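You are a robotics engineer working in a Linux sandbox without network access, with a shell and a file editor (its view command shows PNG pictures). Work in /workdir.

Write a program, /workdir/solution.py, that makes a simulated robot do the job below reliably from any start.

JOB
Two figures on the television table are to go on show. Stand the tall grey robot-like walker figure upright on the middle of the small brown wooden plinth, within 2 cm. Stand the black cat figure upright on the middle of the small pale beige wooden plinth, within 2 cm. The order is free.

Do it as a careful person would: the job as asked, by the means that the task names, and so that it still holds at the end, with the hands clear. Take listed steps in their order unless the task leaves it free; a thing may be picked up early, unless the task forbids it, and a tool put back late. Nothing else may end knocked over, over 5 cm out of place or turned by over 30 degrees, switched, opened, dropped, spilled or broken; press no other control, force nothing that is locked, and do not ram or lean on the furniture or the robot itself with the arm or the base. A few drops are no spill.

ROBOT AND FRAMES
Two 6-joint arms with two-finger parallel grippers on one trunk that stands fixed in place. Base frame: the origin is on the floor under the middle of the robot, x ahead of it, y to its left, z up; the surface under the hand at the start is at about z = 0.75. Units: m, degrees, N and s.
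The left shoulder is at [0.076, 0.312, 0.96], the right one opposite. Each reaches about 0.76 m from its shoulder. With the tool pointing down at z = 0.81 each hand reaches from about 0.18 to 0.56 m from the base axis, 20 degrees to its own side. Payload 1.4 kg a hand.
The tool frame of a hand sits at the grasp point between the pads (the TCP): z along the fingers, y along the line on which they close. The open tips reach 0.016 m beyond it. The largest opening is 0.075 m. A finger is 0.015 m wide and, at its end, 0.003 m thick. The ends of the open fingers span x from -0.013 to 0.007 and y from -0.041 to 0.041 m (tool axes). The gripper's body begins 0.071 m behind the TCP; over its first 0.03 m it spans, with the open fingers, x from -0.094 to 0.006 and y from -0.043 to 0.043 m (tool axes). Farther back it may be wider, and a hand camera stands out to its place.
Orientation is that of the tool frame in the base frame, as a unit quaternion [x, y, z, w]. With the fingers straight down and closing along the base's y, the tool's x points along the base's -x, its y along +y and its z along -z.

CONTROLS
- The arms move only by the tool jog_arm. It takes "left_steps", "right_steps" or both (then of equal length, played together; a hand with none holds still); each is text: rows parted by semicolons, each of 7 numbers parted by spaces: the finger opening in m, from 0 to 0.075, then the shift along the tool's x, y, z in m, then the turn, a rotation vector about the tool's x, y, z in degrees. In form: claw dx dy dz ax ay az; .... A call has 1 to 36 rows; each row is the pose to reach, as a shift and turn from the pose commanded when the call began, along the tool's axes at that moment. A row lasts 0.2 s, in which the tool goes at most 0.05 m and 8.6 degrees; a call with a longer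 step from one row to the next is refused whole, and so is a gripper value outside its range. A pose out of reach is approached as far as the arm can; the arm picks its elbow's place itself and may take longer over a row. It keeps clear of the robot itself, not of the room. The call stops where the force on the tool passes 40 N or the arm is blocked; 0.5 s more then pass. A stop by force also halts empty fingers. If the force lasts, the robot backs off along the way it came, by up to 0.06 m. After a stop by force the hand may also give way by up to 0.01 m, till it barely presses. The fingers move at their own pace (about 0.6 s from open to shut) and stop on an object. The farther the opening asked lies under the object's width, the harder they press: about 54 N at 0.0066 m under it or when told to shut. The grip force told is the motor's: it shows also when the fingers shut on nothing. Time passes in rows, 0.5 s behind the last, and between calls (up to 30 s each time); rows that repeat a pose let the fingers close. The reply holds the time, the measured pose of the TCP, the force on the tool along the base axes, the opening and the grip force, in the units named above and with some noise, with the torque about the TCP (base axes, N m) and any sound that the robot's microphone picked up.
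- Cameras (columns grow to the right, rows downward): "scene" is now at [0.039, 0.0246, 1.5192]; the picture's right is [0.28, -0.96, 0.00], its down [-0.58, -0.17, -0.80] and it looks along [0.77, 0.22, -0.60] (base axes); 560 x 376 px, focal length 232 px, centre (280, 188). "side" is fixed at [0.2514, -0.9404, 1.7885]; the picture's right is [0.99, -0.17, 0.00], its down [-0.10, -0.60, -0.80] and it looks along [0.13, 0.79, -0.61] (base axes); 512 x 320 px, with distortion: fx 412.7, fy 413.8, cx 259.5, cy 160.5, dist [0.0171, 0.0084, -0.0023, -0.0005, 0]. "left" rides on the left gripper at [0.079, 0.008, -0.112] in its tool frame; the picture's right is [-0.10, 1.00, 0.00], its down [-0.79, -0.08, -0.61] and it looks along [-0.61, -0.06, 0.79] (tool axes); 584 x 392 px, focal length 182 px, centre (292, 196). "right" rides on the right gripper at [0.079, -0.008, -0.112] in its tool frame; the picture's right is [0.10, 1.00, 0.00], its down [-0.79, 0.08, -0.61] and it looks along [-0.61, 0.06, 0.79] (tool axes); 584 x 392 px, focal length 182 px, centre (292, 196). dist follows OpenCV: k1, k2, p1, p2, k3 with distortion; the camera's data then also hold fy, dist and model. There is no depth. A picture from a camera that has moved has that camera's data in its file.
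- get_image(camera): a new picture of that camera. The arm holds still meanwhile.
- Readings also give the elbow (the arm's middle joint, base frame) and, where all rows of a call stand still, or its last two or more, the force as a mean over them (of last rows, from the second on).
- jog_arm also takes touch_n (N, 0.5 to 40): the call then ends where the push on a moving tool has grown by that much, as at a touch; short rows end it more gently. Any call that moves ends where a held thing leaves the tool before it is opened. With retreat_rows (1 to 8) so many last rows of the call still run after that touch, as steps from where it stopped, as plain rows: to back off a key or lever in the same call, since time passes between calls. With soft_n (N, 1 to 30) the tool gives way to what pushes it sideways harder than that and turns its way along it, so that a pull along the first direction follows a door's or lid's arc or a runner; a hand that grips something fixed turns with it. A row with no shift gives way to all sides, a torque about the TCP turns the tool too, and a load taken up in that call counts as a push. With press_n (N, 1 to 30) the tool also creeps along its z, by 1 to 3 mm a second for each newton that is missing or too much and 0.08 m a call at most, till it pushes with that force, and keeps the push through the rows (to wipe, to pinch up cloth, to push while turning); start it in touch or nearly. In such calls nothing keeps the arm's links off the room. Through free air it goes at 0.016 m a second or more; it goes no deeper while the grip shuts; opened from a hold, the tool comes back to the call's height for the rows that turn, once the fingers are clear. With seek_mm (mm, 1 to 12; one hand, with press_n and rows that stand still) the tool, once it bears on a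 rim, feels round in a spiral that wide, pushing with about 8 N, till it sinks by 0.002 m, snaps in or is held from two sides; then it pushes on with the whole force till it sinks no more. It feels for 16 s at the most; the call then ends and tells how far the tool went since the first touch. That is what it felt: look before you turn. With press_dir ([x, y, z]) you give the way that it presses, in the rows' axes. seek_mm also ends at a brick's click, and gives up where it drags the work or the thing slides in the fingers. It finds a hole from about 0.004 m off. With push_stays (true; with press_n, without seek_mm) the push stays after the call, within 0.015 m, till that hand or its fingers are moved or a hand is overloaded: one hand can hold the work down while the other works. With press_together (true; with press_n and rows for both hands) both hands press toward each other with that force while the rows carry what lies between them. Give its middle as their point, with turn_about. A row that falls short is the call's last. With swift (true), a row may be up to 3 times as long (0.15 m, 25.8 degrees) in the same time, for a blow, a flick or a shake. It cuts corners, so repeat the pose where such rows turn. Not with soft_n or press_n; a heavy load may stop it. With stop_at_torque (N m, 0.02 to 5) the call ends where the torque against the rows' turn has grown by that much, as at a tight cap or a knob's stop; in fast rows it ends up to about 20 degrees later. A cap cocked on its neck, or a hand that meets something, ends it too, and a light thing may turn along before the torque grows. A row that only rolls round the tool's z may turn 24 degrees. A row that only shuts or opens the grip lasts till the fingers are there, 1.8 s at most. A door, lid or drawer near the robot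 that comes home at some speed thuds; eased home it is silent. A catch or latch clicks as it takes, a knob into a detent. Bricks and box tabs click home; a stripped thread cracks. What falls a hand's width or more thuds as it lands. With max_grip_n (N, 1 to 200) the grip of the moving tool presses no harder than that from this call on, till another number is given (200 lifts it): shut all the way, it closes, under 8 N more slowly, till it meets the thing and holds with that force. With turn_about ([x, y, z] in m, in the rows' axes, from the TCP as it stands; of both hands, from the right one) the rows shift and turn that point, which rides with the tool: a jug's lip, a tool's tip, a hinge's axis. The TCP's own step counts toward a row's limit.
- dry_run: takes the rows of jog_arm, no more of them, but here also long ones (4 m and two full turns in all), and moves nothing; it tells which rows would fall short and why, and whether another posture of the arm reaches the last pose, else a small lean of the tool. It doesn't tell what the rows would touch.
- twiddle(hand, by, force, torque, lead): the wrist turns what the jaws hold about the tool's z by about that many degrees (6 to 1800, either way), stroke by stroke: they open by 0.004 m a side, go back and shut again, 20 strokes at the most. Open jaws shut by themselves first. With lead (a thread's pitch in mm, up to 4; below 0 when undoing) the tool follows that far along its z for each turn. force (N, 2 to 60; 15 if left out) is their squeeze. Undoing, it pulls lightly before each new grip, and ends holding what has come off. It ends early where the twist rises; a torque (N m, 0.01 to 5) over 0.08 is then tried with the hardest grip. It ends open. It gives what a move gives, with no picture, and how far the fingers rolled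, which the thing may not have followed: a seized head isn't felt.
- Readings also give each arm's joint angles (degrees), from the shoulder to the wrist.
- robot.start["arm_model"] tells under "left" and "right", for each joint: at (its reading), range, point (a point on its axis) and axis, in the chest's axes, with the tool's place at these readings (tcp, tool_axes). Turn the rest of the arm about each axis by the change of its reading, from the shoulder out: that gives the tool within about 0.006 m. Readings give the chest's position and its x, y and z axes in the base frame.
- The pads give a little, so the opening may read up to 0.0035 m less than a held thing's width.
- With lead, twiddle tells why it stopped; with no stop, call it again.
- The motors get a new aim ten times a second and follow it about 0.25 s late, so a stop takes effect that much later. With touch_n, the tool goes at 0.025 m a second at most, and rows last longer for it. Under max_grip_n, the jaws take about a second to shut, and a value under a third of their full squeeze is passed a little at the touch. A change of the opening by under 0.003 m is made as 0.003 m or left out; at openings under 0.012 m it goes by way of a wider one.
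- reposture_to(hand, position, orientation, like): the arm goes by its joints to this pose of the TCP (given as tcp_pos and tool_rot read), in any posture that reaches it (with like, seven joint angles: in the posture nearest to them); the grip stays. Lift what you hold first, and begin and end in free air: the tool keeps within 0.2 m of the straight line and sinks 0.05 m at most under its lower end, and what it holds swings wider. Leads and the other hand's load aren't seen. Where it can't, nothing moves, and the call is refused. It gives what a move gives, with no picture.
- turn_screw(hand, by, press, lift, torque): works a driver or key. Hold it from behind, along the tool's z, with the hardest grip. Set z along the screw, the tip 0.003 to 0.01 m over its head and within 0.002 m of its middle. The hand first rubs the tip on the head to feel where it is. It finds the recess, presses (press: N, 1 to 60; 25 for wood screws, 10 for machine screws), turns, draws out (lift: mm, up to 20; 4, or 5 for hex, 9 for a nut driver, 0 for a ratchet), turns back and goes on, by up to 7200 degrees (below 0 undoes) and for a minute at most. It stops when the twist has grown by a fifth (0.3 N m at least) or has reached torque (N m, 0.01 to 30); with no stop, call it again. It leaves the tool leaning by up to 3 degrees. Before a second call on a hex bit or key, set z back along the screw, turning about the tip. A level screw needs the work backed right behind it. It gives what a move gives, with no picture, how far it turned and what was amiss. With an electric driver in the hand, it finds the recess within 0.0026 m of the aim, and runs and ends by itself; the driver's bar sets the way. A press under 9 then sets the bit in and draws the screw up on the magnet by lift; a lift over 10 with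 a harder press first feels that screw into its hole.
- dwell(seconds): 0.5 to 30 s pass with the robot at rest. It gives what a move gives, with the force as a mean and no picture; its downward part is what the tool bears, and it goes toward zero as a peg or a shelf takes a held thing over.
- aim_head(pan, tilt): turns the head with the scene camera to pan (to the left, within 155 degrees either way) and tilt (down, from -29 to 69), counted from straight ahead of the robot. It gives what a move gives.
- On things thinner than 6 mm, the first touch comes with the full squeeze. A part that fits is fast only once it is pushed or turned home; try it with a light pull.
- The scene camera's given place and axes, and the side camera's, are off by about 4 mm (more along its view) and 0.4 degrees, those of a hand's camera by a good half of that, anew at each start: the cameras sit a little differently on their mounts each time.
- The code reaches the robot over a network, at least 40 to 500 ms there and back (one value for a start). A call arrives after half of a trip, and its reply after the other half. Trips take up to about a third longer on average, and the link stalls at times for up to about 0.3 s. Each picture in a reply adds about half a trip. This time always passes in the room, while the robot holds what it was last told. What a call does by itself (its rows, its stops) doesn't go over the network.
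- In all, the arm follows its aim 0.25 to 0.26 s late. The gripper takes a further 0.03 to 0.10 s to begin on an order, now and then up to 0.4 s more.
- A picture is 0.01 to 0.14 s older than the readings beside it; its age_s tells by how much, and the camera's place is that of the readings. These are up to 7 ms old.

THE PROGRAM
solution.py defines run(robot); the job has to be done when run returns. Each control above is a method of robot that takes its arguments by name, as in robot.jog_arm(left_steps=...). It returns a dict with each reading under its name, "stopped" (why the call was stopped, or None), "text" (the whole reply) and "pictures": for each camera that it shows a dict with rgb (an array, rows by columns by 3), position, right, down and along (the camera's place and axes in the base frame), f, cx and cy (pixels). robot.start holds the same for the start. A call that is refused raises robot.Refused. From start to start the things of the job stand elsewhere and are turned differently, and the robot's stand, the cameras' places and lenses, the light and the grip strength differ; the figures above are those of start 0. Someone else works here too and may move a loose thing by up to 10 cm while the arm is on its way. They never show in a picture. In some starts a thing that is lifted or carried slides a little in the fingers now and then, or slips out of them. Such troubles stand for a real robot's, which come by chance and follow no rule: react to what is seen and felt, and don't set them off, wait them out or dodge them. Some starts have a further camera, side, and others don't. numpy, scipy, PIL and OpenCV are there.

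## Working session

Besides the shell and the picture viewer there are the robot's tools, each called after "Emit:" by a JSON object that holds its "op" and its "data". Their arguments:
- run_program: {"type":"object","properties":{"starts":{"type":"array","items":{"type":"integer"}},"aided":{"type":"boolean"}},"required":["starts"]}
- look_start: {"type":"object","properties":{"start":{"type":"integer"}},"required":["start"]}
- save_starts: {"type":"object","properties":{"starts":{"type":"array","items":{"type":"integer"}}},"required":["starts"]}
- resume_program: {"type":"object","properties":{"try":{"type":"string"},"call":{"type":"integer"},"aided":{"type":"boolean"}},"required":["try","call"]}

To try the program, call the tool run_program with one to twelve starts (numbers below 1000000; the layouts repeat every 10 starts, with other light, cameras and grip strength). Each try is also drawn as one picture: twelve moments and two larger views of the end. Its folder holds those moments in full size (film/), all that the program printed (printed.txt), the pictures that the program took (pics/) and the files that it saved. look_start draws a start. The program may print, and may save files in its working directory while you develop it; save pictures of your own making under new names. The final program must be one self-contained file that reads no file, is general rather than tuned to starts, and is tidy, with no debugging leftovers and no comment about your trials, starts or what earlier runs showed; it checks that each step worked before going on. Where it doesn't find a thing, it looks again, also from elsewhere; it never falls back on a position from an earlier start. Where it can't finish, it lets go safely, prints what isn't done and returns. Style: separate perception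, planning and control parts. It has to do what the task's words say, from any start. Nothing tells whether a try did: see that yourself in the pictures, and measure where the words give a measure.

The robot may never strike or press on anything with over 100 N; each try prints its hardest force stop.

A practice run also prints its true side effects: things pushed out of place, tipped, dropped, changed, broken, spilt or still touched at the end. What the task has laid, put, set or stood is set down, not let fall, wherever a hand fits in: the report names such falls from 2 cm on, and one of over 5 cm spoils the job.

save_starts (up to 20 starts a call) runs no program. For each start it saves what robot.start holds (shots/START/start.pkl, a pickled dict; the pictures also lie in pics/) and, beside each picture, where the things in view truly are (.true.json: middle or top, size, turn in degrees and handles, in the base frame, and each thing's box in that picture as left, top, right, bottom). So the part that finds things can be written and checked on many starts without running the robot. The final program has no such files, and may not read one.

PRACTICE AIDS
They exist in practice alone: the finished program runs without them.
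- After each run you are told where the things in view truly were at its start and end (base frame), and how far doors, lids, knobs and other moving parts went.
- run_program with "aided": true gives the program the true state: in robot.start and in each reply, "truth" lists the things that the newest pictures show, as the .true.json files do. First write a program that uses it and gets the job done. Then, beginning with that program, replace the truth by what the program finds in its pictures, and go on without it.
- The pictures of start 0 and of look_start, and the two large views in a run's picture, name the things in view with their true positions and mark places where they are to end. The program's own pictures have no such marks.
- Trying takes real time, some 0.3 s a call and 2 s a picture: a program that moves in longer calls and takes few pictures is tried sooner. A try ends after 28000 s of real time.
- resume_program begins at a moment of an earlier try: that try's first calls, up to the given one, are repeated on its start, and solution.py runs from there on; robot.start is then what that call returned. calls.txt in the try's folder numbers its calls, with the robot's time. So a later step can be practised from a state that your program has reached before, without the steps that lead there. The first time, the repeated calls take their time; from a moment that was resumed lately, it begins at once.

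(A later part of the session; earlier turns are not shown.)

```bash
cd /workdir; cat runs/038_start119/trace.txt | cut -c1-260; ls runs/038_start119
```

```text
#2 t4   park (2 calls) left
#5 t8   go (3 calls) right at [349 -409 1020] off [0 -1 0] 0.2deg J3 85 lag [-4 -7 -1 1 -5 -4] F [4 0 0]
#7 t11   park (5 calls) right
#9 t13    search cat 1.53/1.00 [602 -88] y-86 1.18/1.00 [601 -88] y69 1.08/1.00 [763 -182] y-119 
#9 t13    search walker 2.02/1.00 [678 45] y168 1.95/1.00 [679 45] y-8 1.91/1.00 [679 45] y-5 
#9 t13    search beige plinth 2.98/1.00 [422 16] y51 0.56/1.00 [526 331] y43 0.54/1.00 [416 202] y-0 
#9 t13    search brown plinth 2.30/1.00 [416 202] y-0 1.21/1.00 [315 -329] y9 1.04/1.00 [411 -298] y4 
#9 t13    search loudspeaker 2.09/0.92 [747 -118] y-0 2.08/0.92 [746 -118] y-0 2.06/0.92 [755 -119] y0 
#9 t13    search tent card 2.84/1.00 [520 328] y53 2.14/1.00 [521 327] y69 1.38/1.00 [522 328] y178 
#9 t13 PLAN walker left cost 0.2 pitch 6 az -22
#9 t13 Transfer.take
#13 t26   go (2 calls) left at [580 84 1135] off [-1 -1 0] 0.5deg J3 95 lag [1 6 3 -3 -3 1] F [-4 2 -1]
#15 t26    hand walker score 2.30 d [9 -4 -4] lean 6.0 
#17 t30   go (2 calls) left at [642 61 1124] off [1 -1 -1] 0.4deg J3 76 lag [-3 8 -9 8 -7 2] F [-8 2 -3]
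#18 t30    search walker 2.08/0.44 [682 46] y172 2.00/0.43 [680 46] y-15 1.97/0.42 [682 46] y-11 
#19 t30    hand walker score 2.41 d [4 1 0] lean 6.8 
#21 t35   go (2 calls) left at [697 41 1121] off [0 0 1] 0.2deg J3 41 lag [3 13 -13 10 3 -2] F [-11 4 -5]
#22 t35    hand walker score 2.12 d [-3 -2 1] lean 6.8 
#24 t38   go (2 calls) left at [692 39 1112] off [-1 -0 -1] 0.3deg J3 47 lag [3 -8 1 -1 -2 2] F [-2 2 -2]
#25 t38    hand walker score 2.21 d [3 1 2] lean 6.6 
#29 t43   go (4 calls) left at [697 41 1116] off [1 1 1] 0.4deg J3 44 lag [-1 1 1 -1 -5 0] F [-2 0 1]
#30 t43    hand walker score 2.11 d [3 2 -4] lean 6.8 
#31 t45   go (1 calls) left at [699 42 1112] off [-0 -0 1] 0.3deg J3 44 lag [-1 9 5 -4 -2 -0] F [-1 0 2]
#32 t47   set_fingers (1 calls) gap 0.0324 at [701 43 1110]
#33 t47    hand walker score 2.37 d [-3 -0 4] lean 8.6 
#33 t47 Transfer.lift
#35 t51   go (1 calls) left at [685 46 1119] off [-2 -2 -17] 2.9deg J3 45 lag [1 -26 -17 -30 -0 5] F [4 -2 -4]
#36 t51    fit left walker score 2.32 shown 0.15 at [650 36 966] d [-1 1 -0] lean 10.4 
#37 t51    fit scene walker score 2.05 shown 0.52 at [654 52 965] d [15 16 0] lean 2.1 
#37 t51    fit scene walker score 2.08 shown 0.53 at [655 53 965] d [16 2 0] lean 2.0 
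#37 t51    fit scene walker score 2.03 shown 0.51 at [656 53 965] d [16 -14 0] lean 1.3 
#37 t51    fit scene walker score 1.97 shown 0.51 at [656 52 965] d [0 17 0] lean 2.4 
#37 t51    fit scene walker score 2.05 shown 0.54 at [656 53 965] d [0 2 0] lean 1.8 
#37 t51    fit scene walker score 1.92 shown 0.54 at [656 53 965] d [1 -14 0] lean 1.8 
#37 t51    fit scene walker score 2.02 shown 0.50 at [656 53 965] d [-16 18 0] lean 2.7 
#37 t51    fit scene walker score 2.01 shown 0.53 at [656 53 965] d [-15 1 0] lean 1.4 
#37 t51    fit scene walker score 1.99 shown 0.53 at [657 53 965] d [-14 -14 0] lean 1.3 
#37 t51   look (2 calls) head in hand [-12 -2 -10] gap 32.4 foot [655 53 965] lean 2.9 
#37 t51 Transfer.carry
#38 t54   go (1 calls) left at [637 75 1141] off [-1 1 4] 0.5deg J3 71 lag [-2 -23 -1 -51 0 1] F [7 -3 0]
#39 t54    fit left walker score 2.19 shown 0.15 at [608 62 985] d [-2 2 -1] lean 8.9 
#40 t54    fit scene walker score 2.13 shown 0.61 at [615 73 985] d [1 -5 0] lean 3.5 
#40 t54   look (2 calls) head in hand [-12 -2 -10] gap 32.4 foot [615 73 985] lean 0.5 
#41 t57   go (1 calls) left at [596 104 1137] off [-0 -1 0] 0.7deg J3 88 lag [-1 -21 -6 -42 -1 -3] F [9 -4 0]
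#42 t57    fit left walker score 2.27 shown 0.15 at [570 90 981] d [-2 2 -1] lean 8.3 
#43 t57    fit scene walker score 2.07 shown 0.61 at [578 102 981] d [1 1 0] lean 3.3 
#43 t57   look (2 calls) head in hand [-12 -2 -10] gap 32.4 foot [578 102 981] lean 0.5 
#44 t59   go (1 calls) left at [555 130 1138] off [-1 1 1] 0.6deg J3 100 lag [-2 -16 -9 -41 0 1] F [1 -0 -3]
#45 t59    fit left walker score 2.16 shown 0.15 at [529 117 982] d [-1 2 -1] lean 8.0 
#46 t59    fit scene walker score 2.03 shown 0.59 at [538 130 982] d [2 1 0] lean 2.5 
#46 t59   look (2 calls) head in hand [-12 -2 -10] gap 32.4 foot [538 130 982] lean 0.5 
#47 t62   go (1 calls) left at [508 155 1153] off [1 -3 2] 0.7deg J3 108 lag [-4 -18 -5 -29 -3 5] F [3 -2 -3]
#48 t62    fit left walker score 2.22 shown 0.15 at [482 141 998] d [-1 3 -0] lean 8.1 
#49 t62    fit scene walker score 2.23 shown 0.57 at [491 153 997] d [0 0 0] lean 3.7 
#49 t62   look (2 calls) head in hand [-12 -2 -10] gap 32.4 foot [491 153 997] lean 0.5 
#50 t65   go (1 calls) left at [433 205 1152] off [-1 2 1] 0.2deg J3 121 lag [0 -12 -5 -31 0 -1] F [3 -2 1]
#51 t65    fit left walker score 1.89 shown 0.15 at [408 189 996] d [-0 2 -1] lean 8.1 
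#52 t65    fit scene walker score 2.05 shown 0.44 at [413 208 996] d [-2 5 0] lean 1.5 
#52 t65    search brown plinth 0.22/0.73 [350 250] y3 0.20/0.93 [526 168] y-6 0.19/1.00 [350 108] y-0 
#52 t65   look (2 calls) head in hand [-12 -2 -10] gap 32.0 foot [413 208 996] lean 0.2 
#52 t65 Transfer.set_down
#55 t69   go (3 calls) left at [436 198 1145] off [-0 -0 1] 0.4deg J3 123 lag [-1 -13 -16 -40 -4 -1] F [2 -2 -2]
#56 t69    fit left walker score 1.86 shown 0.15 at [411 181 990] d [-1 2 -1] lean 7.8 
#57 t69    fit scene walker score 2.10 shown 0.42 at [416 201 990] d [-1 -0 0] lean 1.3 
#57 t69    search brown plinth 0.35/1.00 [544 159] y59 0.33/0.85 [499 155] y10 0.20/0.70 [348 241] y-2 
#57 t69   look (2 calls) head in hand [-12 -2 -10] gap 32.0 foot [416 201 990] lean 0.3 
#64 t77   lower (7 calls) [7 31] -> True at [436 198 1132]
#66 t78    fit left walker score 1.88 shown 0.15 at [413 183 975] d [-0 3 -1] lean 7.6 
#67 t78    fit scene walker score 2.18 shown 0.40 at [418 200 977] d [1 -1 0] lean 1.1 
#67 t78   look (2 calls) head in hand [-12 -2 -10] gap 31.9 foot [418 200 977] lean 0.3 
#67 t78 Transfer.let_go
#69 t81   go (1 calls) left at [436 197 1138] off [-1 -0 3] 0.7deg J3 125 lag [-3 -6 -4 1 -2 -1] F [1 0 -1]
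#69 t81   release (2 calls) gap 0.0747 at [436 197 1138]
#71 t84   go (2 calls) left at [359 219 1165] off [0 0 -4] 0.6deg J3 125 lag [-3 -2 -6 4 -4 -2] F [1 -3 -0]
#73 t86   go (2 calls) left at [301 236 1198] off [-0 1 -0] 0.2deg J3 118 lag [-0 -0 -8 6 2 -2] F [-0 -3 -4]
#75 t90   park (2 calls) left
#77 t92    search walker 1.99/0.94 [416 199] y-9 1.99/0.94 [417 199] y171 1.33/0.93 [420 198] y63 
#77 t92    search cat 0.08/0.99 [404 17] y172 0.05/1.00 [408 13] y24 -0.02/1.00 [410 12] y-74 
#77 t92    search cat 1.52/1.00 [602 -88] y-86 1.20/1.00 [601 -88] y68 1.09/1.00 [762 -182] y-119 
#77 t92    search beige plinth 2.98/1.00 [422 17] y51 0.58/0.73 [524 331] y47 0.34/1.00 [306 -396] y-1 
#77 t92    search loudspeaker 2.07/0.92 [747 -118] y-0 2.06/0.92 [747 -118] y-0 2.04/0.92 [755 -119] y0 
#77 t92    search tent card 2.92/0.71 [521 328] y54 1.36/1.00 [300 -399] y1 1.32/1.00 [522 337] y134 
#77 t92 PLAN cat right cost 0.5 pitch 32 az 9
#77 t92 Transfer.take
#79 t99    search cat 2.04/0.41 [602 -87] y-92 1.74/0.48 [603 -88] y-138 1.69/0.60 [601 -88] y71 
#81 t102   go (2 calls) right at [497 -112 1112] off [-1 -1 3] 0.7deg J3 84 lag [-1 7 8 -6 -3 -5] F [0 2 2]
#82 t102    search cat 1.68/0.25 [601 -88] y-123 1.41/0.26 [601 -90] y-76 1.37/0.28 [602 -89] y57 
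#83 t102    hand cat score 1.54 d [7 5 6] lean 5.4 
#85 t106   go (2 calls) right at [561 -97 1083] off [-0 0 -0] 0.3deg J3 78 lag [-2 7 -8 -2 5 -3] F [-8 -4 -5]
#86 t106    search cat 1.54/0.33 [600 -88] y5 1.53/0.32 [601 -89] y-112 1.48/0.29 [601 -87] y-70 
#87 t106    hand cat score 1.50 d [-1 -1 -1] lean 6.6 
#88 t110   go (1 calls) right at [614 -93 1057] off [1 -1 2] 0.4deg J3 69 lag [-1 10 -12 3 -1 -2] F [1 0 0]
#89 t110    hand cat score 1.55 d [3 2 -1] lean 5.5 
#94 t116   go (5 calls) right at [617 -89 1048] off [1 2 -0] 0.7deg J3 71 lag [-1 -7 1 -0 -3 2] F [9 3 3]
#95 t116    hand cat score 1.63 d [1 3 2] lean 5.4 
#96 t119   set_fingers (1 calls) gap 0.0418 at [618 -87 1049]
#97 t119    hand cat score 1.79 d [1 8 1] lean 8.9 
#97 t119 Transfer.lift
#100 t125   go (2 calls) right at [604 -93 1076] off [1 -0 1] 0.3deg J3 70 lag [2 -17 -7 -22 -0 3] F [10 4 1]
#101 t125    fit right cat score 1.74 shown 0.66 at [601 -95 992] d [1 1 1] lean 8.9 
#102 t125    fit scene cat score 1.94 shown 0.24 at [586 -94 982] d [13 15 0] lean 1.0 
#102 t125    fit scene cat score 2.01 shown 0.26 at [590 -91 982] d [17 2 0] lean 0.8 
#102 t125    fit scene cat score 1.99 shown 0.24 at [590 -92 982] d [16 -14 0] lean 1.1 
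#102 t125    fit scene cat score 1.85 shown 0.26 at [591 -93 982] d [2 17 0] lean 2.2 
#102 t125    fit scene cat score 1.83 shown 0.26 at [591 -93 982] d [2 1 0] lean 2.3 
#102 t125    fit scene cat score 2.07 shown 0.26 at [591 -91 982] d [2 -14 0] lean 1.9 
#102 t125    fit scene cat score 1.88 shown 0.25 at [591 -95 982] d [-14 14 0] lean 2.9 
#102 t125    fit scene cat score 1.86 shown 0.26 at [591 -92 982] d [-14 1 0] lean 2.1 
#102 t125    fit scene cat score 2.11 shown 0.26 at [591 -91 982] d [-14 -14 0] lean 1.8 
#102 t125   look (2 calls) head in hand [-6 6 -8] gap 41.8 foot [591 -91 982] lean 0.3 
#102 t125 Transfer.carry
#103 t127   go (1 calls) right at [562 -65 1075] off [-1 -1 -0] 0.6deg J3 81 lag [-0 -16 -2 -24 -7 -2] F [8 4 1]
#104 t127    fit right cat score 1.84 shown 0.67 at [557 -69 989] d [-0 -1 -0] lean 9.0 
#105 t127    fit scene cat score 1.87 shown 0.33 at [546 -65 981] d [-2 1 0] lean 1.4 
#105 t127   look (2 calls) head in hand [-6 6 -8] gap 41.8 foot [546 -65 981] lean 0.3 
#106 t130   go (1 calls) right at [523 -36 1086] off [1 -1 -0] 0.5deg J3 86 lag [3 -16 -2 -16 -1 -4] F [5 2 0]
#107 t130    fit right cat score 1.87 shown 0.67 at [519 -39 1001] d [-0 0 -0] lean 8.2 
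#108 t130    fit scene cat score 2.16 shown 0.33 at [507 -38 992] d [-0 -1 0] lean 0.7 
#108 t130   look (2 calls) head in hand [-6 6 -8] gap 41.7 foot [507 -38 992] lean 0.4 
#109 t132   go (1 calls) right at [509 -26 1087] off [-0 1 -2] 0.7deg J3 86 lag [2 -19 3 -23 -2 -1] F [3 1 -1]
#110 t132    fit right cat score 1.82 shown 0.67 at [505 -30 1001] d [0 0 -0] lean 9.1 
#111 t132    fit scene cat score 2.27 shown 0.30 at [494 -29 993] d [1 1 0] lean 1.2 
#111 t132   look (2 calls) head in hand [-6 6 -8] gap 41.7 foot [494 -29 993] lean 0.7 
#112 t135   ! stopped stopped in row 5 (right hand): the held thing left the tool; the commanded pose is now the measured one
Setback: the fingers don't hold the cat.
#112 t135 Transfer.abandon
#113 t136   go (1 calls) right at [460 -2 1139] off [1 -1 -3] 0.4deg J3 88 lag [1 -6 -6 5 1 1] F [-0 -1 -3]
#114 t138   release (1 calls) gap 0.0750 at [460 -1 1145]
#116 t141   go (2 calls) right at [394 -47 1176] off [-0 1 0] 0.3deg J3 95 lag [4 -3 2 6 10 3] F [3 2 3]
#118 t144   go (2 calls) right at [370 -64 1245] off [-0 0 -0] 0.3deg J3 76 lag [-3 8 -9 6 -2 1] F [-3 -1 -4]
#120 t149   park (2 calls) right
#122 t150    search walker 2.01/0.95 [416 199] y-9 2.00/0.94 [417 199] y170 1.34/0.92 [420 198] y64 
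#122 t150    search cat 1.32/0.92 [436 -4] y-42 1.05/0.94 [438 -7] y-19 0.67/0.92 [438 0] y-122 
#122 t150    search loudspeaker 2.03/1.00 [756 -120] y-0 2.03/1.00 [755 -119] y0 2.01/1.00 [755 -119] y0 
#122 t150    search tent card 2.91/0.71 [521 328] y54 1.34/1.00 [300 -399] y0 1.31/1.00 [522 337] y133 
#122 t150 PLAN cat right cost 0.1 pitch 32 az 38
#122 t150 Transfer.take
#126 t158   go (2 calls) right at [358 -72 1129] off [0 2 -1] 0.3deg J3 100 lag [1 6 -0 0 3 3] F [0 -1 2]
#128 t158    hand cat score 1.46 d [22 5 -16] lean 6.0 
#130 t163   go (2 calls) right at [425 -34 1084] off [-0 -0 0] 0.2deg J3 103 lag [3 6 -0 -2 7 -3] F [4 1 4]
#132 t163    hand cat score 1.61 d [-1 0 -2] lean 6.3 
#136 t170   go (4 calls) right at [469 0 1056] off [-1 2 1] 0.4deg J3 96 lag [-1 -4 -6 -1 -2 2] F [5 3 1]
#137 t170    hand cat score 1.57 d [-1 -1 0] lean 6.1 
#138 t172   go (1 calls) right at [469 -1 1049] off [1 1 1] 0.3deg J3 98 lag [-1 -6 3 -1 -0 -1] F [4 3 3]
#139 t172    hand cat score 1.54 d [2 -1 1] lean 4.5 
#140 t176   set_fingers (1 calls) gap 0.0426 at [470 2 1053]
#141 t176    hand cat score 1.80 d [-3 11 1] lean 8.8 
#141 t176 Transfer.lift
#144 t181   go (2 calls) right at [458 -8 1075] off [0 -2 4] 0.4deg J3 98 lag [0 -14 -7 -27 2 3] F [-2 -0 -5]
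#145 t181    fit right cat score 1.82 shown 0.73 at [456 -14 985] d [-1 -0 0] lean 8.8 
#146 t181    fit scene cat score 1.94 shown 0.18 at [427 -10 999] d [8 15 0] lean 1.9 
#146 t181    fit scene cat score 1.91 shown 0.19 at [427 -11 999] d [9 -1 0] lean 1.5 
#146 t181    fit scene cat score 1.90 shown 0.20 at [427 -10 999] d [8 -17 0] lean 2.0 
#146 t181    fit scene cat score 1.91 shown 0.18 at [428 -11 999] d [-7 14 0] lean 1.6 
#146 t181    fit scene cat score 1.86 shown 0.20 at [427 -11 999] d [-7 -1 0] lean 1.5 
#146 t181    fit scene cat score 1.99 shown 0.19 at [427 -10 999] d [-8 -17 0] lean 2.1 
#146 t181    fit scene cat score 1.78 shown 0.18 at [429 -12 999] d [-22 13 0] lean 1.9 
#146 t181    fit scene cat score 1.88 shown 0.18 at [429 -11 999] d [-22 -1 0] lean 1.7 
#146 t181    fit scene cat score 1.87 shown 0.18 at [429 -11 999] d [-22 -17 0] lean 1.9 
#146 t181    search beige plinth 3.11/0.86 [396 35] y56 3.11/0.86 [396 35] y57 0.17/1.00 [348 95] y-0 
#146 t181   look (2 calls) head in hand [-2 5 -5] gap 42.6 foot [427 -10 999] lean 0.4 
#146 t181 Transfer.carry
#147 t184   go (1 calls) right at [427 42 1074] off [-1 -0 2] 1.0deg J3 97 lag [0 -0 -11 -23 -10 -3] F [-4 -3 -4]
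#148 t184    fit right cat score 1.71 shown 0.72 at [426 36 984] d [-1 -0 0] lean 8.9 
#149 t184    fit scene cat score 1.99 shown 0.13 at [399 35 997] d [2 -0 0] lean 1.7 
#149 t184    search beige plinth 3.16/0.78 [364 70] y55 1.03/1.00 [264 -78] y61 1.01/1.00 [268 118] y1 
#149 t184   look (2 calls) head in hand [-2 5 -5] gap 42.6 foot [398 35 997] lean 0.7 
#150 t186   go (1 calls) right at [397 73 1077] off [2 0 6] 0.9deg J3 94 lag [2 2 -8 -12 -0 3] F [0 -3 -0]
#151 t186    fit right cat score 0.55 shown 0.78 at [395 68 987] d [-0 -1 0] lean 9.2 
#151 t186    hand cat score 1.68 d [-7 -6 -22] lean 20.7 
#151 t186   ! slid
#152 t186    fit scene cat score 1.37 shown 0.10 at [389 62 982] d [4 -5 0] lean 11.9 
#152 t186    search beige plinth 2.84/0.71 [346 85] y64 1.02/1.00 [268 118] y2 0.97/1.00 [269 190] y-4 
#152 t186   look (2 calls) head in hand [18 3 -0] gap 44.0 foot [385 66 982] lean 13.8 
#153 t191   go (1 calls) right at [377 97 1079] off [-1 0 -6] 0.9deg J3 76 lag [-3 -2 -9 -13 -8 3] F [-2 -2 -4]
#154 t191    fit right cat score 1.79 shown 0.64 at [371 86 970] d [-1 -1 -1] lean 7.1 
#155 t191    fit scene cat score 1.69 shown 0.40 at [344 82 990] d [-0 -2 0] lean 1.6 
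#155 t191    search beige plinth 1.04/1.00 [268 118] y1 0.97/1.00 [268 114] y-1 0.97/1.00 [269 189] y-3 
#155 t191   look (2 calls) head in hand [18 3 -0] gap 44.0 foot [344 82 990] lean 0.9 
#155 t191 Transfer.set_down
#156 t193   go (1 calls) right at [379 100 1079] off [0 1 1] 0.5deg J3 77 lag [-2 -12 -1 -20 -3 1] F [6 8 3]
#157 t193    fit right cat score 1.83 shown 0.66 at [374 91 970] d [0 -2 -1] lean 6.8 
#158 t193    fit scene cat score 1.60 shown 0.41 at [345 86 990] d [-1 -1 0] lean 2.2 
#158 t193    search beige plinth 1.04/1.00 [268 119] y3 1.02/1.00 [268 118] y1 1.01/1.00 [269 190] y-3 
#158 t193   look (2 calls) head in hand [18 3 -0] gap 44.0 foot [345 86 990] lean 0.4 
#163 t199   lower (5 calls) [7 31] -> True at [380 101 1069]
#165 t201    fit right cat score 1.93 shown 0.62 at [375 92 960] d [-1 -2 0] lean 6.9 
#166 t201    fit scene cat score 1.69 shown 0.35 at [350 90 977] d [2 3 0] lean 1.7 
#166 t201   look (2 calls) head in hand [18 3 -0] gap 44.0 foot [350 90 977] lean 1.0 
#166 t201 Transfer.let_go
#170 t206   go (3 calls) right at [379 101 1072] off [-1 -0 -1] 0.4deg J3 79 lag [-1 3 -6 5 -0 0] F [-3 -4 -2]
#170 t206   release (4 calls) gap 0.0750 at [379 101 1072]
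#172 t209   go (2 calls) right at [333 35 1104] off [0 -0 2] 0.3deg J3 92 lag [-3 -3 1 8 -4 -3] F [3 3 3]
#174 t211   go (2 calls) right at [298 -14 1132] off [0 -1 -0] 0.3deg J3 94 lag [-2 -3 1 7 -3 -1] F [2 5 4]
#176 t217   park (2 calls) right
#178 t218    search walker 2.00/0.93 [417 199] y172 1.98/0.93 [416 199] y-9 1.34/0.92 [420 198] y64 
#178 t218    search cat 1.59/0.97 [350 88] y-29 1.09/0.96 [349 88] y15 0.73/0.92 [352 91] y-107 
#178 t218    search loudspeaker 2.01/1.00 [756 -119] y0 1.98/1.00 [755 -118] y1 1.98/1.00 [754 -118] y1 
#178 t218    search tent card 2.91/0.71 [521 328] y54 1.35/1.00 [300 -399] y0 1.25/1.00 [522 337] y133 
#178 t218 PLAN None
calls.txt
film
film.png
log.pkl
pics
printed.txt
solution.py
trace.txt
```

```bash
cd /workdir; cat src/a_head.py src/b_shapes.py src/c_robot.py
```

```text
"""Stand the grey walker on the brown plinth and the black cat on the beige plinth.

Perception fits shape models to the pictures of the head and hand cameras. Planning picks
the order, the hand, the grip and a way clear of the other things. Control closes the loop
round the soft joints. The task part carries the walker by its head and the cat by its neck,
low over the table, checks every step, and takes a new grip if a figure slips.
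Lengths are in metres and angles in degrees; a pose is a 4 x 4 matrix in the base frame.
"""
import itertools
from collections import namedtuple

import cv2
import numpy as np
from scipy.spatial import ConvexHull
from scipy.spatial.transform import Rotation

TABLE_Z = 0.955
PLINTH_HEIGHT = 0.022
PLINTH_TOP = TABLE_Z + PLINTH_HEIGHT
UP = np.array([0.0, 0.0, 1.0])
SIDE = {"left": 1, "right": -1}


# ======================================================================================
# Geometry
# ======================================================================================

def turn(axis, degrees):
    c, s = np.cos(np.radians(degrees)), np.sin(np.radians(degrees))
    return np.array({"x": [[1, 0, 0], [0, c, -s], [0, s, c]],
                     "y": [[c, 0, s], [0, 1, 0], [-s, 0, c]],
                     "z": [[c, -s, 0], [s, c, 0], [0, 0, 1]]}[axis])


def frame(position, rotation=np.eye(3)):
    pose = np.eye(4)
    pose[:3, :3], pose[:3, 3] = rotation, position
    return pose


def place(pose, points):
    return np.asarray(points) @ pose[:3, :3].T + pose[:3, 3]


def shifted(pose, shift):
    return frame(pose[:3, 3] + shift, pose[:3, :3])


def rotation_vector(rotation):
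    return Rotation.from_matrix(rotation).as_rotvec(degrees=True)


def heading(vector):
    return np.degrees(np.arctan2(vector[1], vector[0]))


def lean(pose):
    """Angle between a thing's own axis and the vertical."""
    return np.degrees(np.arccos(np.clip(pose[2, 2], -1, 1)))


def apart(a, b):
    """Horizontal distance between two poses."""
    return np.linalg.norm(a[:2, 3] - b[:2, 3])


def levelling(pose):
    """The least rotation that stands a thing upright."""
    return Rotation.align_vectors([UP], [pose[:3, 2]])[0].as_matrix()


def upright(pose, height):
    """A thing stood upright over the same spot, with its foot at this height."""
    return frame([*pose[:2, 3], height], levelling(pose) @ pose[:3, :3])


def between(a, b, share):
    twist = Rotation.from_rotvec(share * rotation_vector(b[:3, :3] @ a[:3, :3].T), degrees=True)
    return frame(a[:3, 3] + share * (b[:3, 3] - a[:3, 3]), twist.as_matrix() @ a[:3, :3])


def line(a, b, step):
    """Poses from just after a up to b, at most one step apart, where 2 degrees count as 0.01 m."""
    angle = np.linalg.norm(rotation_vector(b[:3, :3] @ a[:3, :3].T))
    count = int(max(np.linalg.norm(b[:3, 3] - a[:3, 3]), angle / 200) / step) + 1
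    return [between(a, b, (k + 1) / count) for k in range(count)]


# ======================================================================================
# Shapes of the things: convex parts in millimetres, x to the front, z up from the foot
# ======================================================================================

def ball(count):
    k = np.arange(count) + 0.5
    z, angle = 1 - 2 * k / count, k * np.pi * (3 - np.sqrt(5))
    return np.c_[np.sqrt(1 - z * z) * np.cos(angle), np.sqrt(1 - z * z) * np.sin(angle), z]


def blob(centre, radii, squareness=2):
    points = ball(260)
    return centre + radii * points / np.linalg.norm(points, squareness, axis=1, keepdims=True)


def rod(start, end, start_radius, end_radius):
    return np.vstack([start + start_radius * ball(60), end + end_radius * ball(60)])


def disc(radius, height):
    angles = np.linspace(0, 2 * np.pi, 48, endpoint=False)
    return np.array([[radius * np.cos(a), radius * np.sin(a), z] for a in angles for z in (0, height)])


def box(length, width, height):
    return np.array(list(itertools.product((-length / 2, length / 2), (-width / 2, width / 2), (0, height))))


def pair(colour, points):
    return [(colour, points), (colour, points * [1, -1, 1])]


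def outside(excess):
    return np.linalg.norm(np.maximum(excess, 0), axis=1) + np.minimum(excess.max(1), 0)


Part = namedtuple("Part", "colour points exposed")

# A way to hold a figure: a point in its own frame, where that is to sit in the tool's frame,
# the opening that grips it there, and the slope of the fingers.
Handle = namedtuple("Handle", "point seat squeeze pitch")


def handles(point, seat, squeeze, pitches):
    return [Handle(np.array(point) / 1000, np.array(seat) / 1000, squeeze / 1000, pitch) for pitch in pitches]


class Shape:
    """A thing made of convex parts, the first of which is its foot."""

    def __init__(self, name, parts, least_score, symmetry=360):
        self.name, self.symmetry, self.least_score = name, symmetry, least_score
        clouds = [points / 1000 for _, points in parts]
        walls = [ConvexHull(cloud).equations for cloud in clouds]
        self.parts = []
        for (colour, _), cloud in zip(parts, clouds):
            buried = [(cloud @ wall[:, :3].T + wall[:, 3]).max(1) < -0.001 for wall in walls]
            self.parts.append(Part(colour, cloud, ~np.any(buried, axis=0)))
        points = np.vstack(clouds)
        self.height = points[:, 2].max()
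        self.radius = np.hypot(points[:, 0], points[:, 1]).max()
        self.hull = points[ConvexHull(points).vertices]

    def distance(self, points):
        """Signed distance of points, given in its own frame, from the box that holds it."""
        low, high = self.hull.min(0), self.hull.max(0)
        return outside(np.maximum(low - points, points - high))


class Figure(Shape):
    """A shape with a weight, handles to carry it by, best first, and points that the fingers might catch on."""

    def __init__(self, name, parts, least_score, weight, handles, snags=()):
        super().__init__(name, parts, least_score)
        self.weight, self.handles, self.snags = weight, handles, np.reshape(snags, (-1, 3)) / 1000
        self.spheres = np.array([[0, 0, z, self.radius] for z in np.linspace(0.05, self.height - 0.06, 3)]
                                + [[x, y, 0.01, 0.01] for x, y, _ in disc(0.032, 0)[::12]] + [[0, 0, 0.01, 0.01]])

    def distance(self, points):
        """Signed distance of points, given in its own frame, from the cylinder that holds it."""
        x, y, z = points.T
        return outside(np.c_[np.hypot(x, y) - self.radius, np.maximum(-z, z - self.height)])


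CAT = Figure("cat", [
    ("wood", disc(37, 5.5)),
    ("black", blob([-6, 0, 37], [26, 25, 35])),
    ("black", blob([5, 0, 79], [20, 20, 32])),
    ("black", blob([11, 0, 119], [22, 25, 21])),
    *pair("black", rod([7, 13, 130], [8, 16.5, 153], 7, 1)),
    *pair("yellow", blob([29, 12, 124], [3.5, 5, 5.5])),
    *pair("black", blob([31, 5.5, 109], [5, 7, 5])),
    *pair("white", rod([33, 12, 109], [30, 35, 110], 1.5, 4)),
    *pair("black", blob([20, 10, 37.5], [8, 8, 31])),
    *pair("black", blob([25, 10.5, 11.5], [10, 7.5, 6.5])),
    *pair("black", blob([1, 20, 22], [20, 9.5, 16])),
    ("black", rod([-27, 2, 13], [-32, 27, 24], 4.5, 4.5)),
    ("black", rod([-29, 27, 25], [-21, 35, 55], 4.5, 4.5)),
    ("black", rod([-21, 35, 55], [-16, 35, 77], 4, 4))],
    least_score=1.1, weight=1.7, snags=[[-16, 35, 81]],
    handles=handles([6, 0, 94], [-3, 0, -7], 29, (25, 32, 20)) + handles([11, 0, 119], [-7, 0, -6], 36, (10, 3)))

WALKER = Figure("walker", [
    ("black", disc(40, 4)),
    *pair("taupe", blob([11, 17, 11], [17, 10, 6])),
    ("grey", blob([0, 0, 55.5], [21, 33.5, 42.5], 3)),
    ("grey", blob([0, 0, 124], [17.5, 27, 30], 4)),
    *pair("grey", blob([0, 37, 120], [8.5, 7, 31])),
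    *pair("grey", blob([0, 38, 62], [8, 7.5, 27], 2.5)),
    ("taupe", blob([0, 0, 170.5], [17.3, 17.3, 17.5], 3)),
    ("yellow", blob([19, 0, 175], [4.5, 12, 3.5], 3))],
    least_score=1.35, weight=3.5, handles=handles([0, 0, 170.5], [-9, 0, -6], 27, (12, 6, 0, 20, -6)))

BROWN_PLINTH = Shape("brown plinth", [("brown", box(50, 50, 22))], 1.7, symmetry=90)
BEIGE_PLINTH = Shape("beige plinth", [("beige", box(50, 50, 22))], 1.8, symmetry=90)
LOUDSPEAKER = Shape("loudspeaker", [("black", box(160, 140, 204))], 1.4, symmetry=180)
CARD = Shape("tent card", [("grey", box(36, 55, 47) * np.tile([[1, 1, 1], [0.05, 1, 1]], (4, 1)))], 2.2, symmetry=180)
PLINTH_OF = {WALKER: BROWN_PLINTH, CAT: BEIGE_PLINTH}


def without(things, *shapes):
    """`things` maps shapes to their poses."""
    return {shape: pose for shape, pose in things.items() if shape not in shapes}


# ======================================================================================
# Shape and kinematics of the arms
# ======================================================================================

UPPER_ARM, FOREARM, WRIST = np.array([0, 0, 0.264]), np.array([0.245, 0, 0.06]), np.array([0.074, 0, 0])
WRIST_TO_TCP = np.array([0.044, 0, 0.1663])
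LOWEST, HIGHEST = np.array([-146, -86, 20, -87, 4, -116]), np.array([171, 116, 172, 87, 176, 116])
OPEN = 0.075

# Spheres (x, y, z, radius) in the tool frame: open fingers, body, camera boom and camera.
HAND_SPHERES = np.array(
    [[x, side * y, z, radius] for side in (1, -1) for x, y, z, radius in
     [(-0.002, 0.04, 0.008, 0.009), (-0.008, 0.044, -0.016, 0.015), (-0.012, 0.05, -0.048, 0.022),
      (-0.05, 0.05, -0.052, 0.026), (-0.02, 0.03, -0.08, 0.028), (-0.068, 0.03, -0.08, 0.028)]]
    + [[-0.044, 0, -0.12, 0.034], [-0.044, 0, -0.166, 0.038], [-0.11, 0, -0.166, 0.04],
       [0.005, 0, -0.13, 0.014], [0.03, 0, -0.128, 0.014], [0.055, 0, -0.126, 0.014], [0.0875, 0, -0.123, 0.024]])


def shoulder(hand):
    return np.array([0.06, 0.3 * SIDE[hand], 0.96])


def tool_rotation(azimuth, pitch):
    """Fingers pointing along `azimuth` and down by `pitch`, closing horizontally."""
    return turn("z", azimuth) @ turn("y", 90 + pitch)


def linkage(hand, joints):
    """The tool's pose, and the places of the shoulder, the elbow and the two wrist joints."""
    swing = turn("z", -SIDE[hand] * joints[0])
    points, pitch = [shoulder(hand) + 0.02 * swing[:, 0]], 0
    for link, bend in ((UPPER_ARM, joints[1]), (FOREARM, joints[2] - 90), (WRIST, joints[3])):
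        pitch += bend
        points.append(points[-1] + swing @ turn("y", pitch) @ link)
    rotation = (swing @ turn("y", pitch) @ turn("z", SIDE[hand] * (joints[4] - 90))
                @ turn("x", -SIDE[hand] * joints[5]) @ turn("y", 90))
    return frame(points[-1] + rotation @ WRIST_TO_TCP, rotation), np.array(points)


def forward(hand, joints):
    return linkage(hand, joints)[0]


def inverse(hand, pose):
    """Elbow-up joint angles that give this tool pose, or None if it is out of reach."""
    wrist = place(pose, -WRIST_TO_TCP) - shoulder(hand)
    swing = heading(wrist)
    rotation, wrist = turn("z", -swing) @ pose[:3, :3], turn("z", -swing) @ wrist
    pitch = np.degrees(np.arctan2(-rotation[2, 2], rotation[0, 2]))
    yaw = np.degrees(np.arcsin(np.clip(rotation[1, 2], -1, 1)))
    rolled = (turn("y", pitch) @ turn("z", yaw)).T @ rotation @ turn("y", -90)
    out, _, up = wrist - [0.02, 0, 0] - turn("y", pitch) @ WRIST
    span, upper, fore = np.hypot(out, up), np.linalg.norm(UPPER_ARM), np.linalg.norm(FOREARM)
    if not 0.1 < span < upper + fore:
        return None
    rise = np.arctan2(up, out) + np.arccos((upper ** 2 + span ** 2 - fore ** 2) / (2 * upper * span))
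    slope = np.arctan2(FOREARM[2], FOREARM[0]) - np.arctan2(up - upper * np.sin(rise), out - upper * np.cos(rise))
    rise, slope, side = np.degrees(rise), np.degrees(slope), SIDE[hand]
    joints = np.array([-side * swing, 90 - rise, slope + rise, pitch - slope, 90 + side * yaw,
                       -side * heading(rolled[1:, 1])])
    return joints if ((joints > LOWEST) & (joints < HIGHEST)).all() else None


def moved_spheres(pose, spheres):
    return np.c_[place(pose, spheres[:, :3]), spheres[:, 3]]


def arm_spheres(hand, joints):
    """Spheres that cover the arm from the elbow on, in the base frame."""
    pose, points = linkage(hand, joints)
    links = np.vstack([np.linspace(points[1], points[2], 7), points[2:].mean(0)])
    return np.vstack([moved_spheres(pose, HAND_SPHERES), np.c_[links, np.full(len(links), 0.04)]])


def arm_screens(hand, joints):
    """Convex point sets that cover the arm as a camera sees it from outside."""
    points = linkage(hand, joints)[1]
    upper_arm = np.vstack([points[0] + 0.04 * ball(20), points[1] + 0.055 * ball(20)])
    return [sphere[:3] + (sphere[3] + 0.004) * ball(30) for sphere in arm_spheres(hand, joints)] + [upper_arm]


def finger_screens(pose, gap):
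    """Convex point sets that cover the gripper as its own camera sees it."""
    finger = np.array([[0.008, -0.001, 0.018], [-0.008, -0.001, 0.018], [0.008, 0.005, 0.018],
                       [0.012, -0.001, -0.05], [0.012, 0.034, -0.06], [-0.07, -0.001, -0.06]]) + [0, gap / 2, 0]
    body = np.array(list(itertools.product((-0.094, 0.008), (-0.07, 0.07), (-0.1, -0.05))))
    return [place(pose, points) for points in (finger, finger * [1, -1, 1], body)]
```

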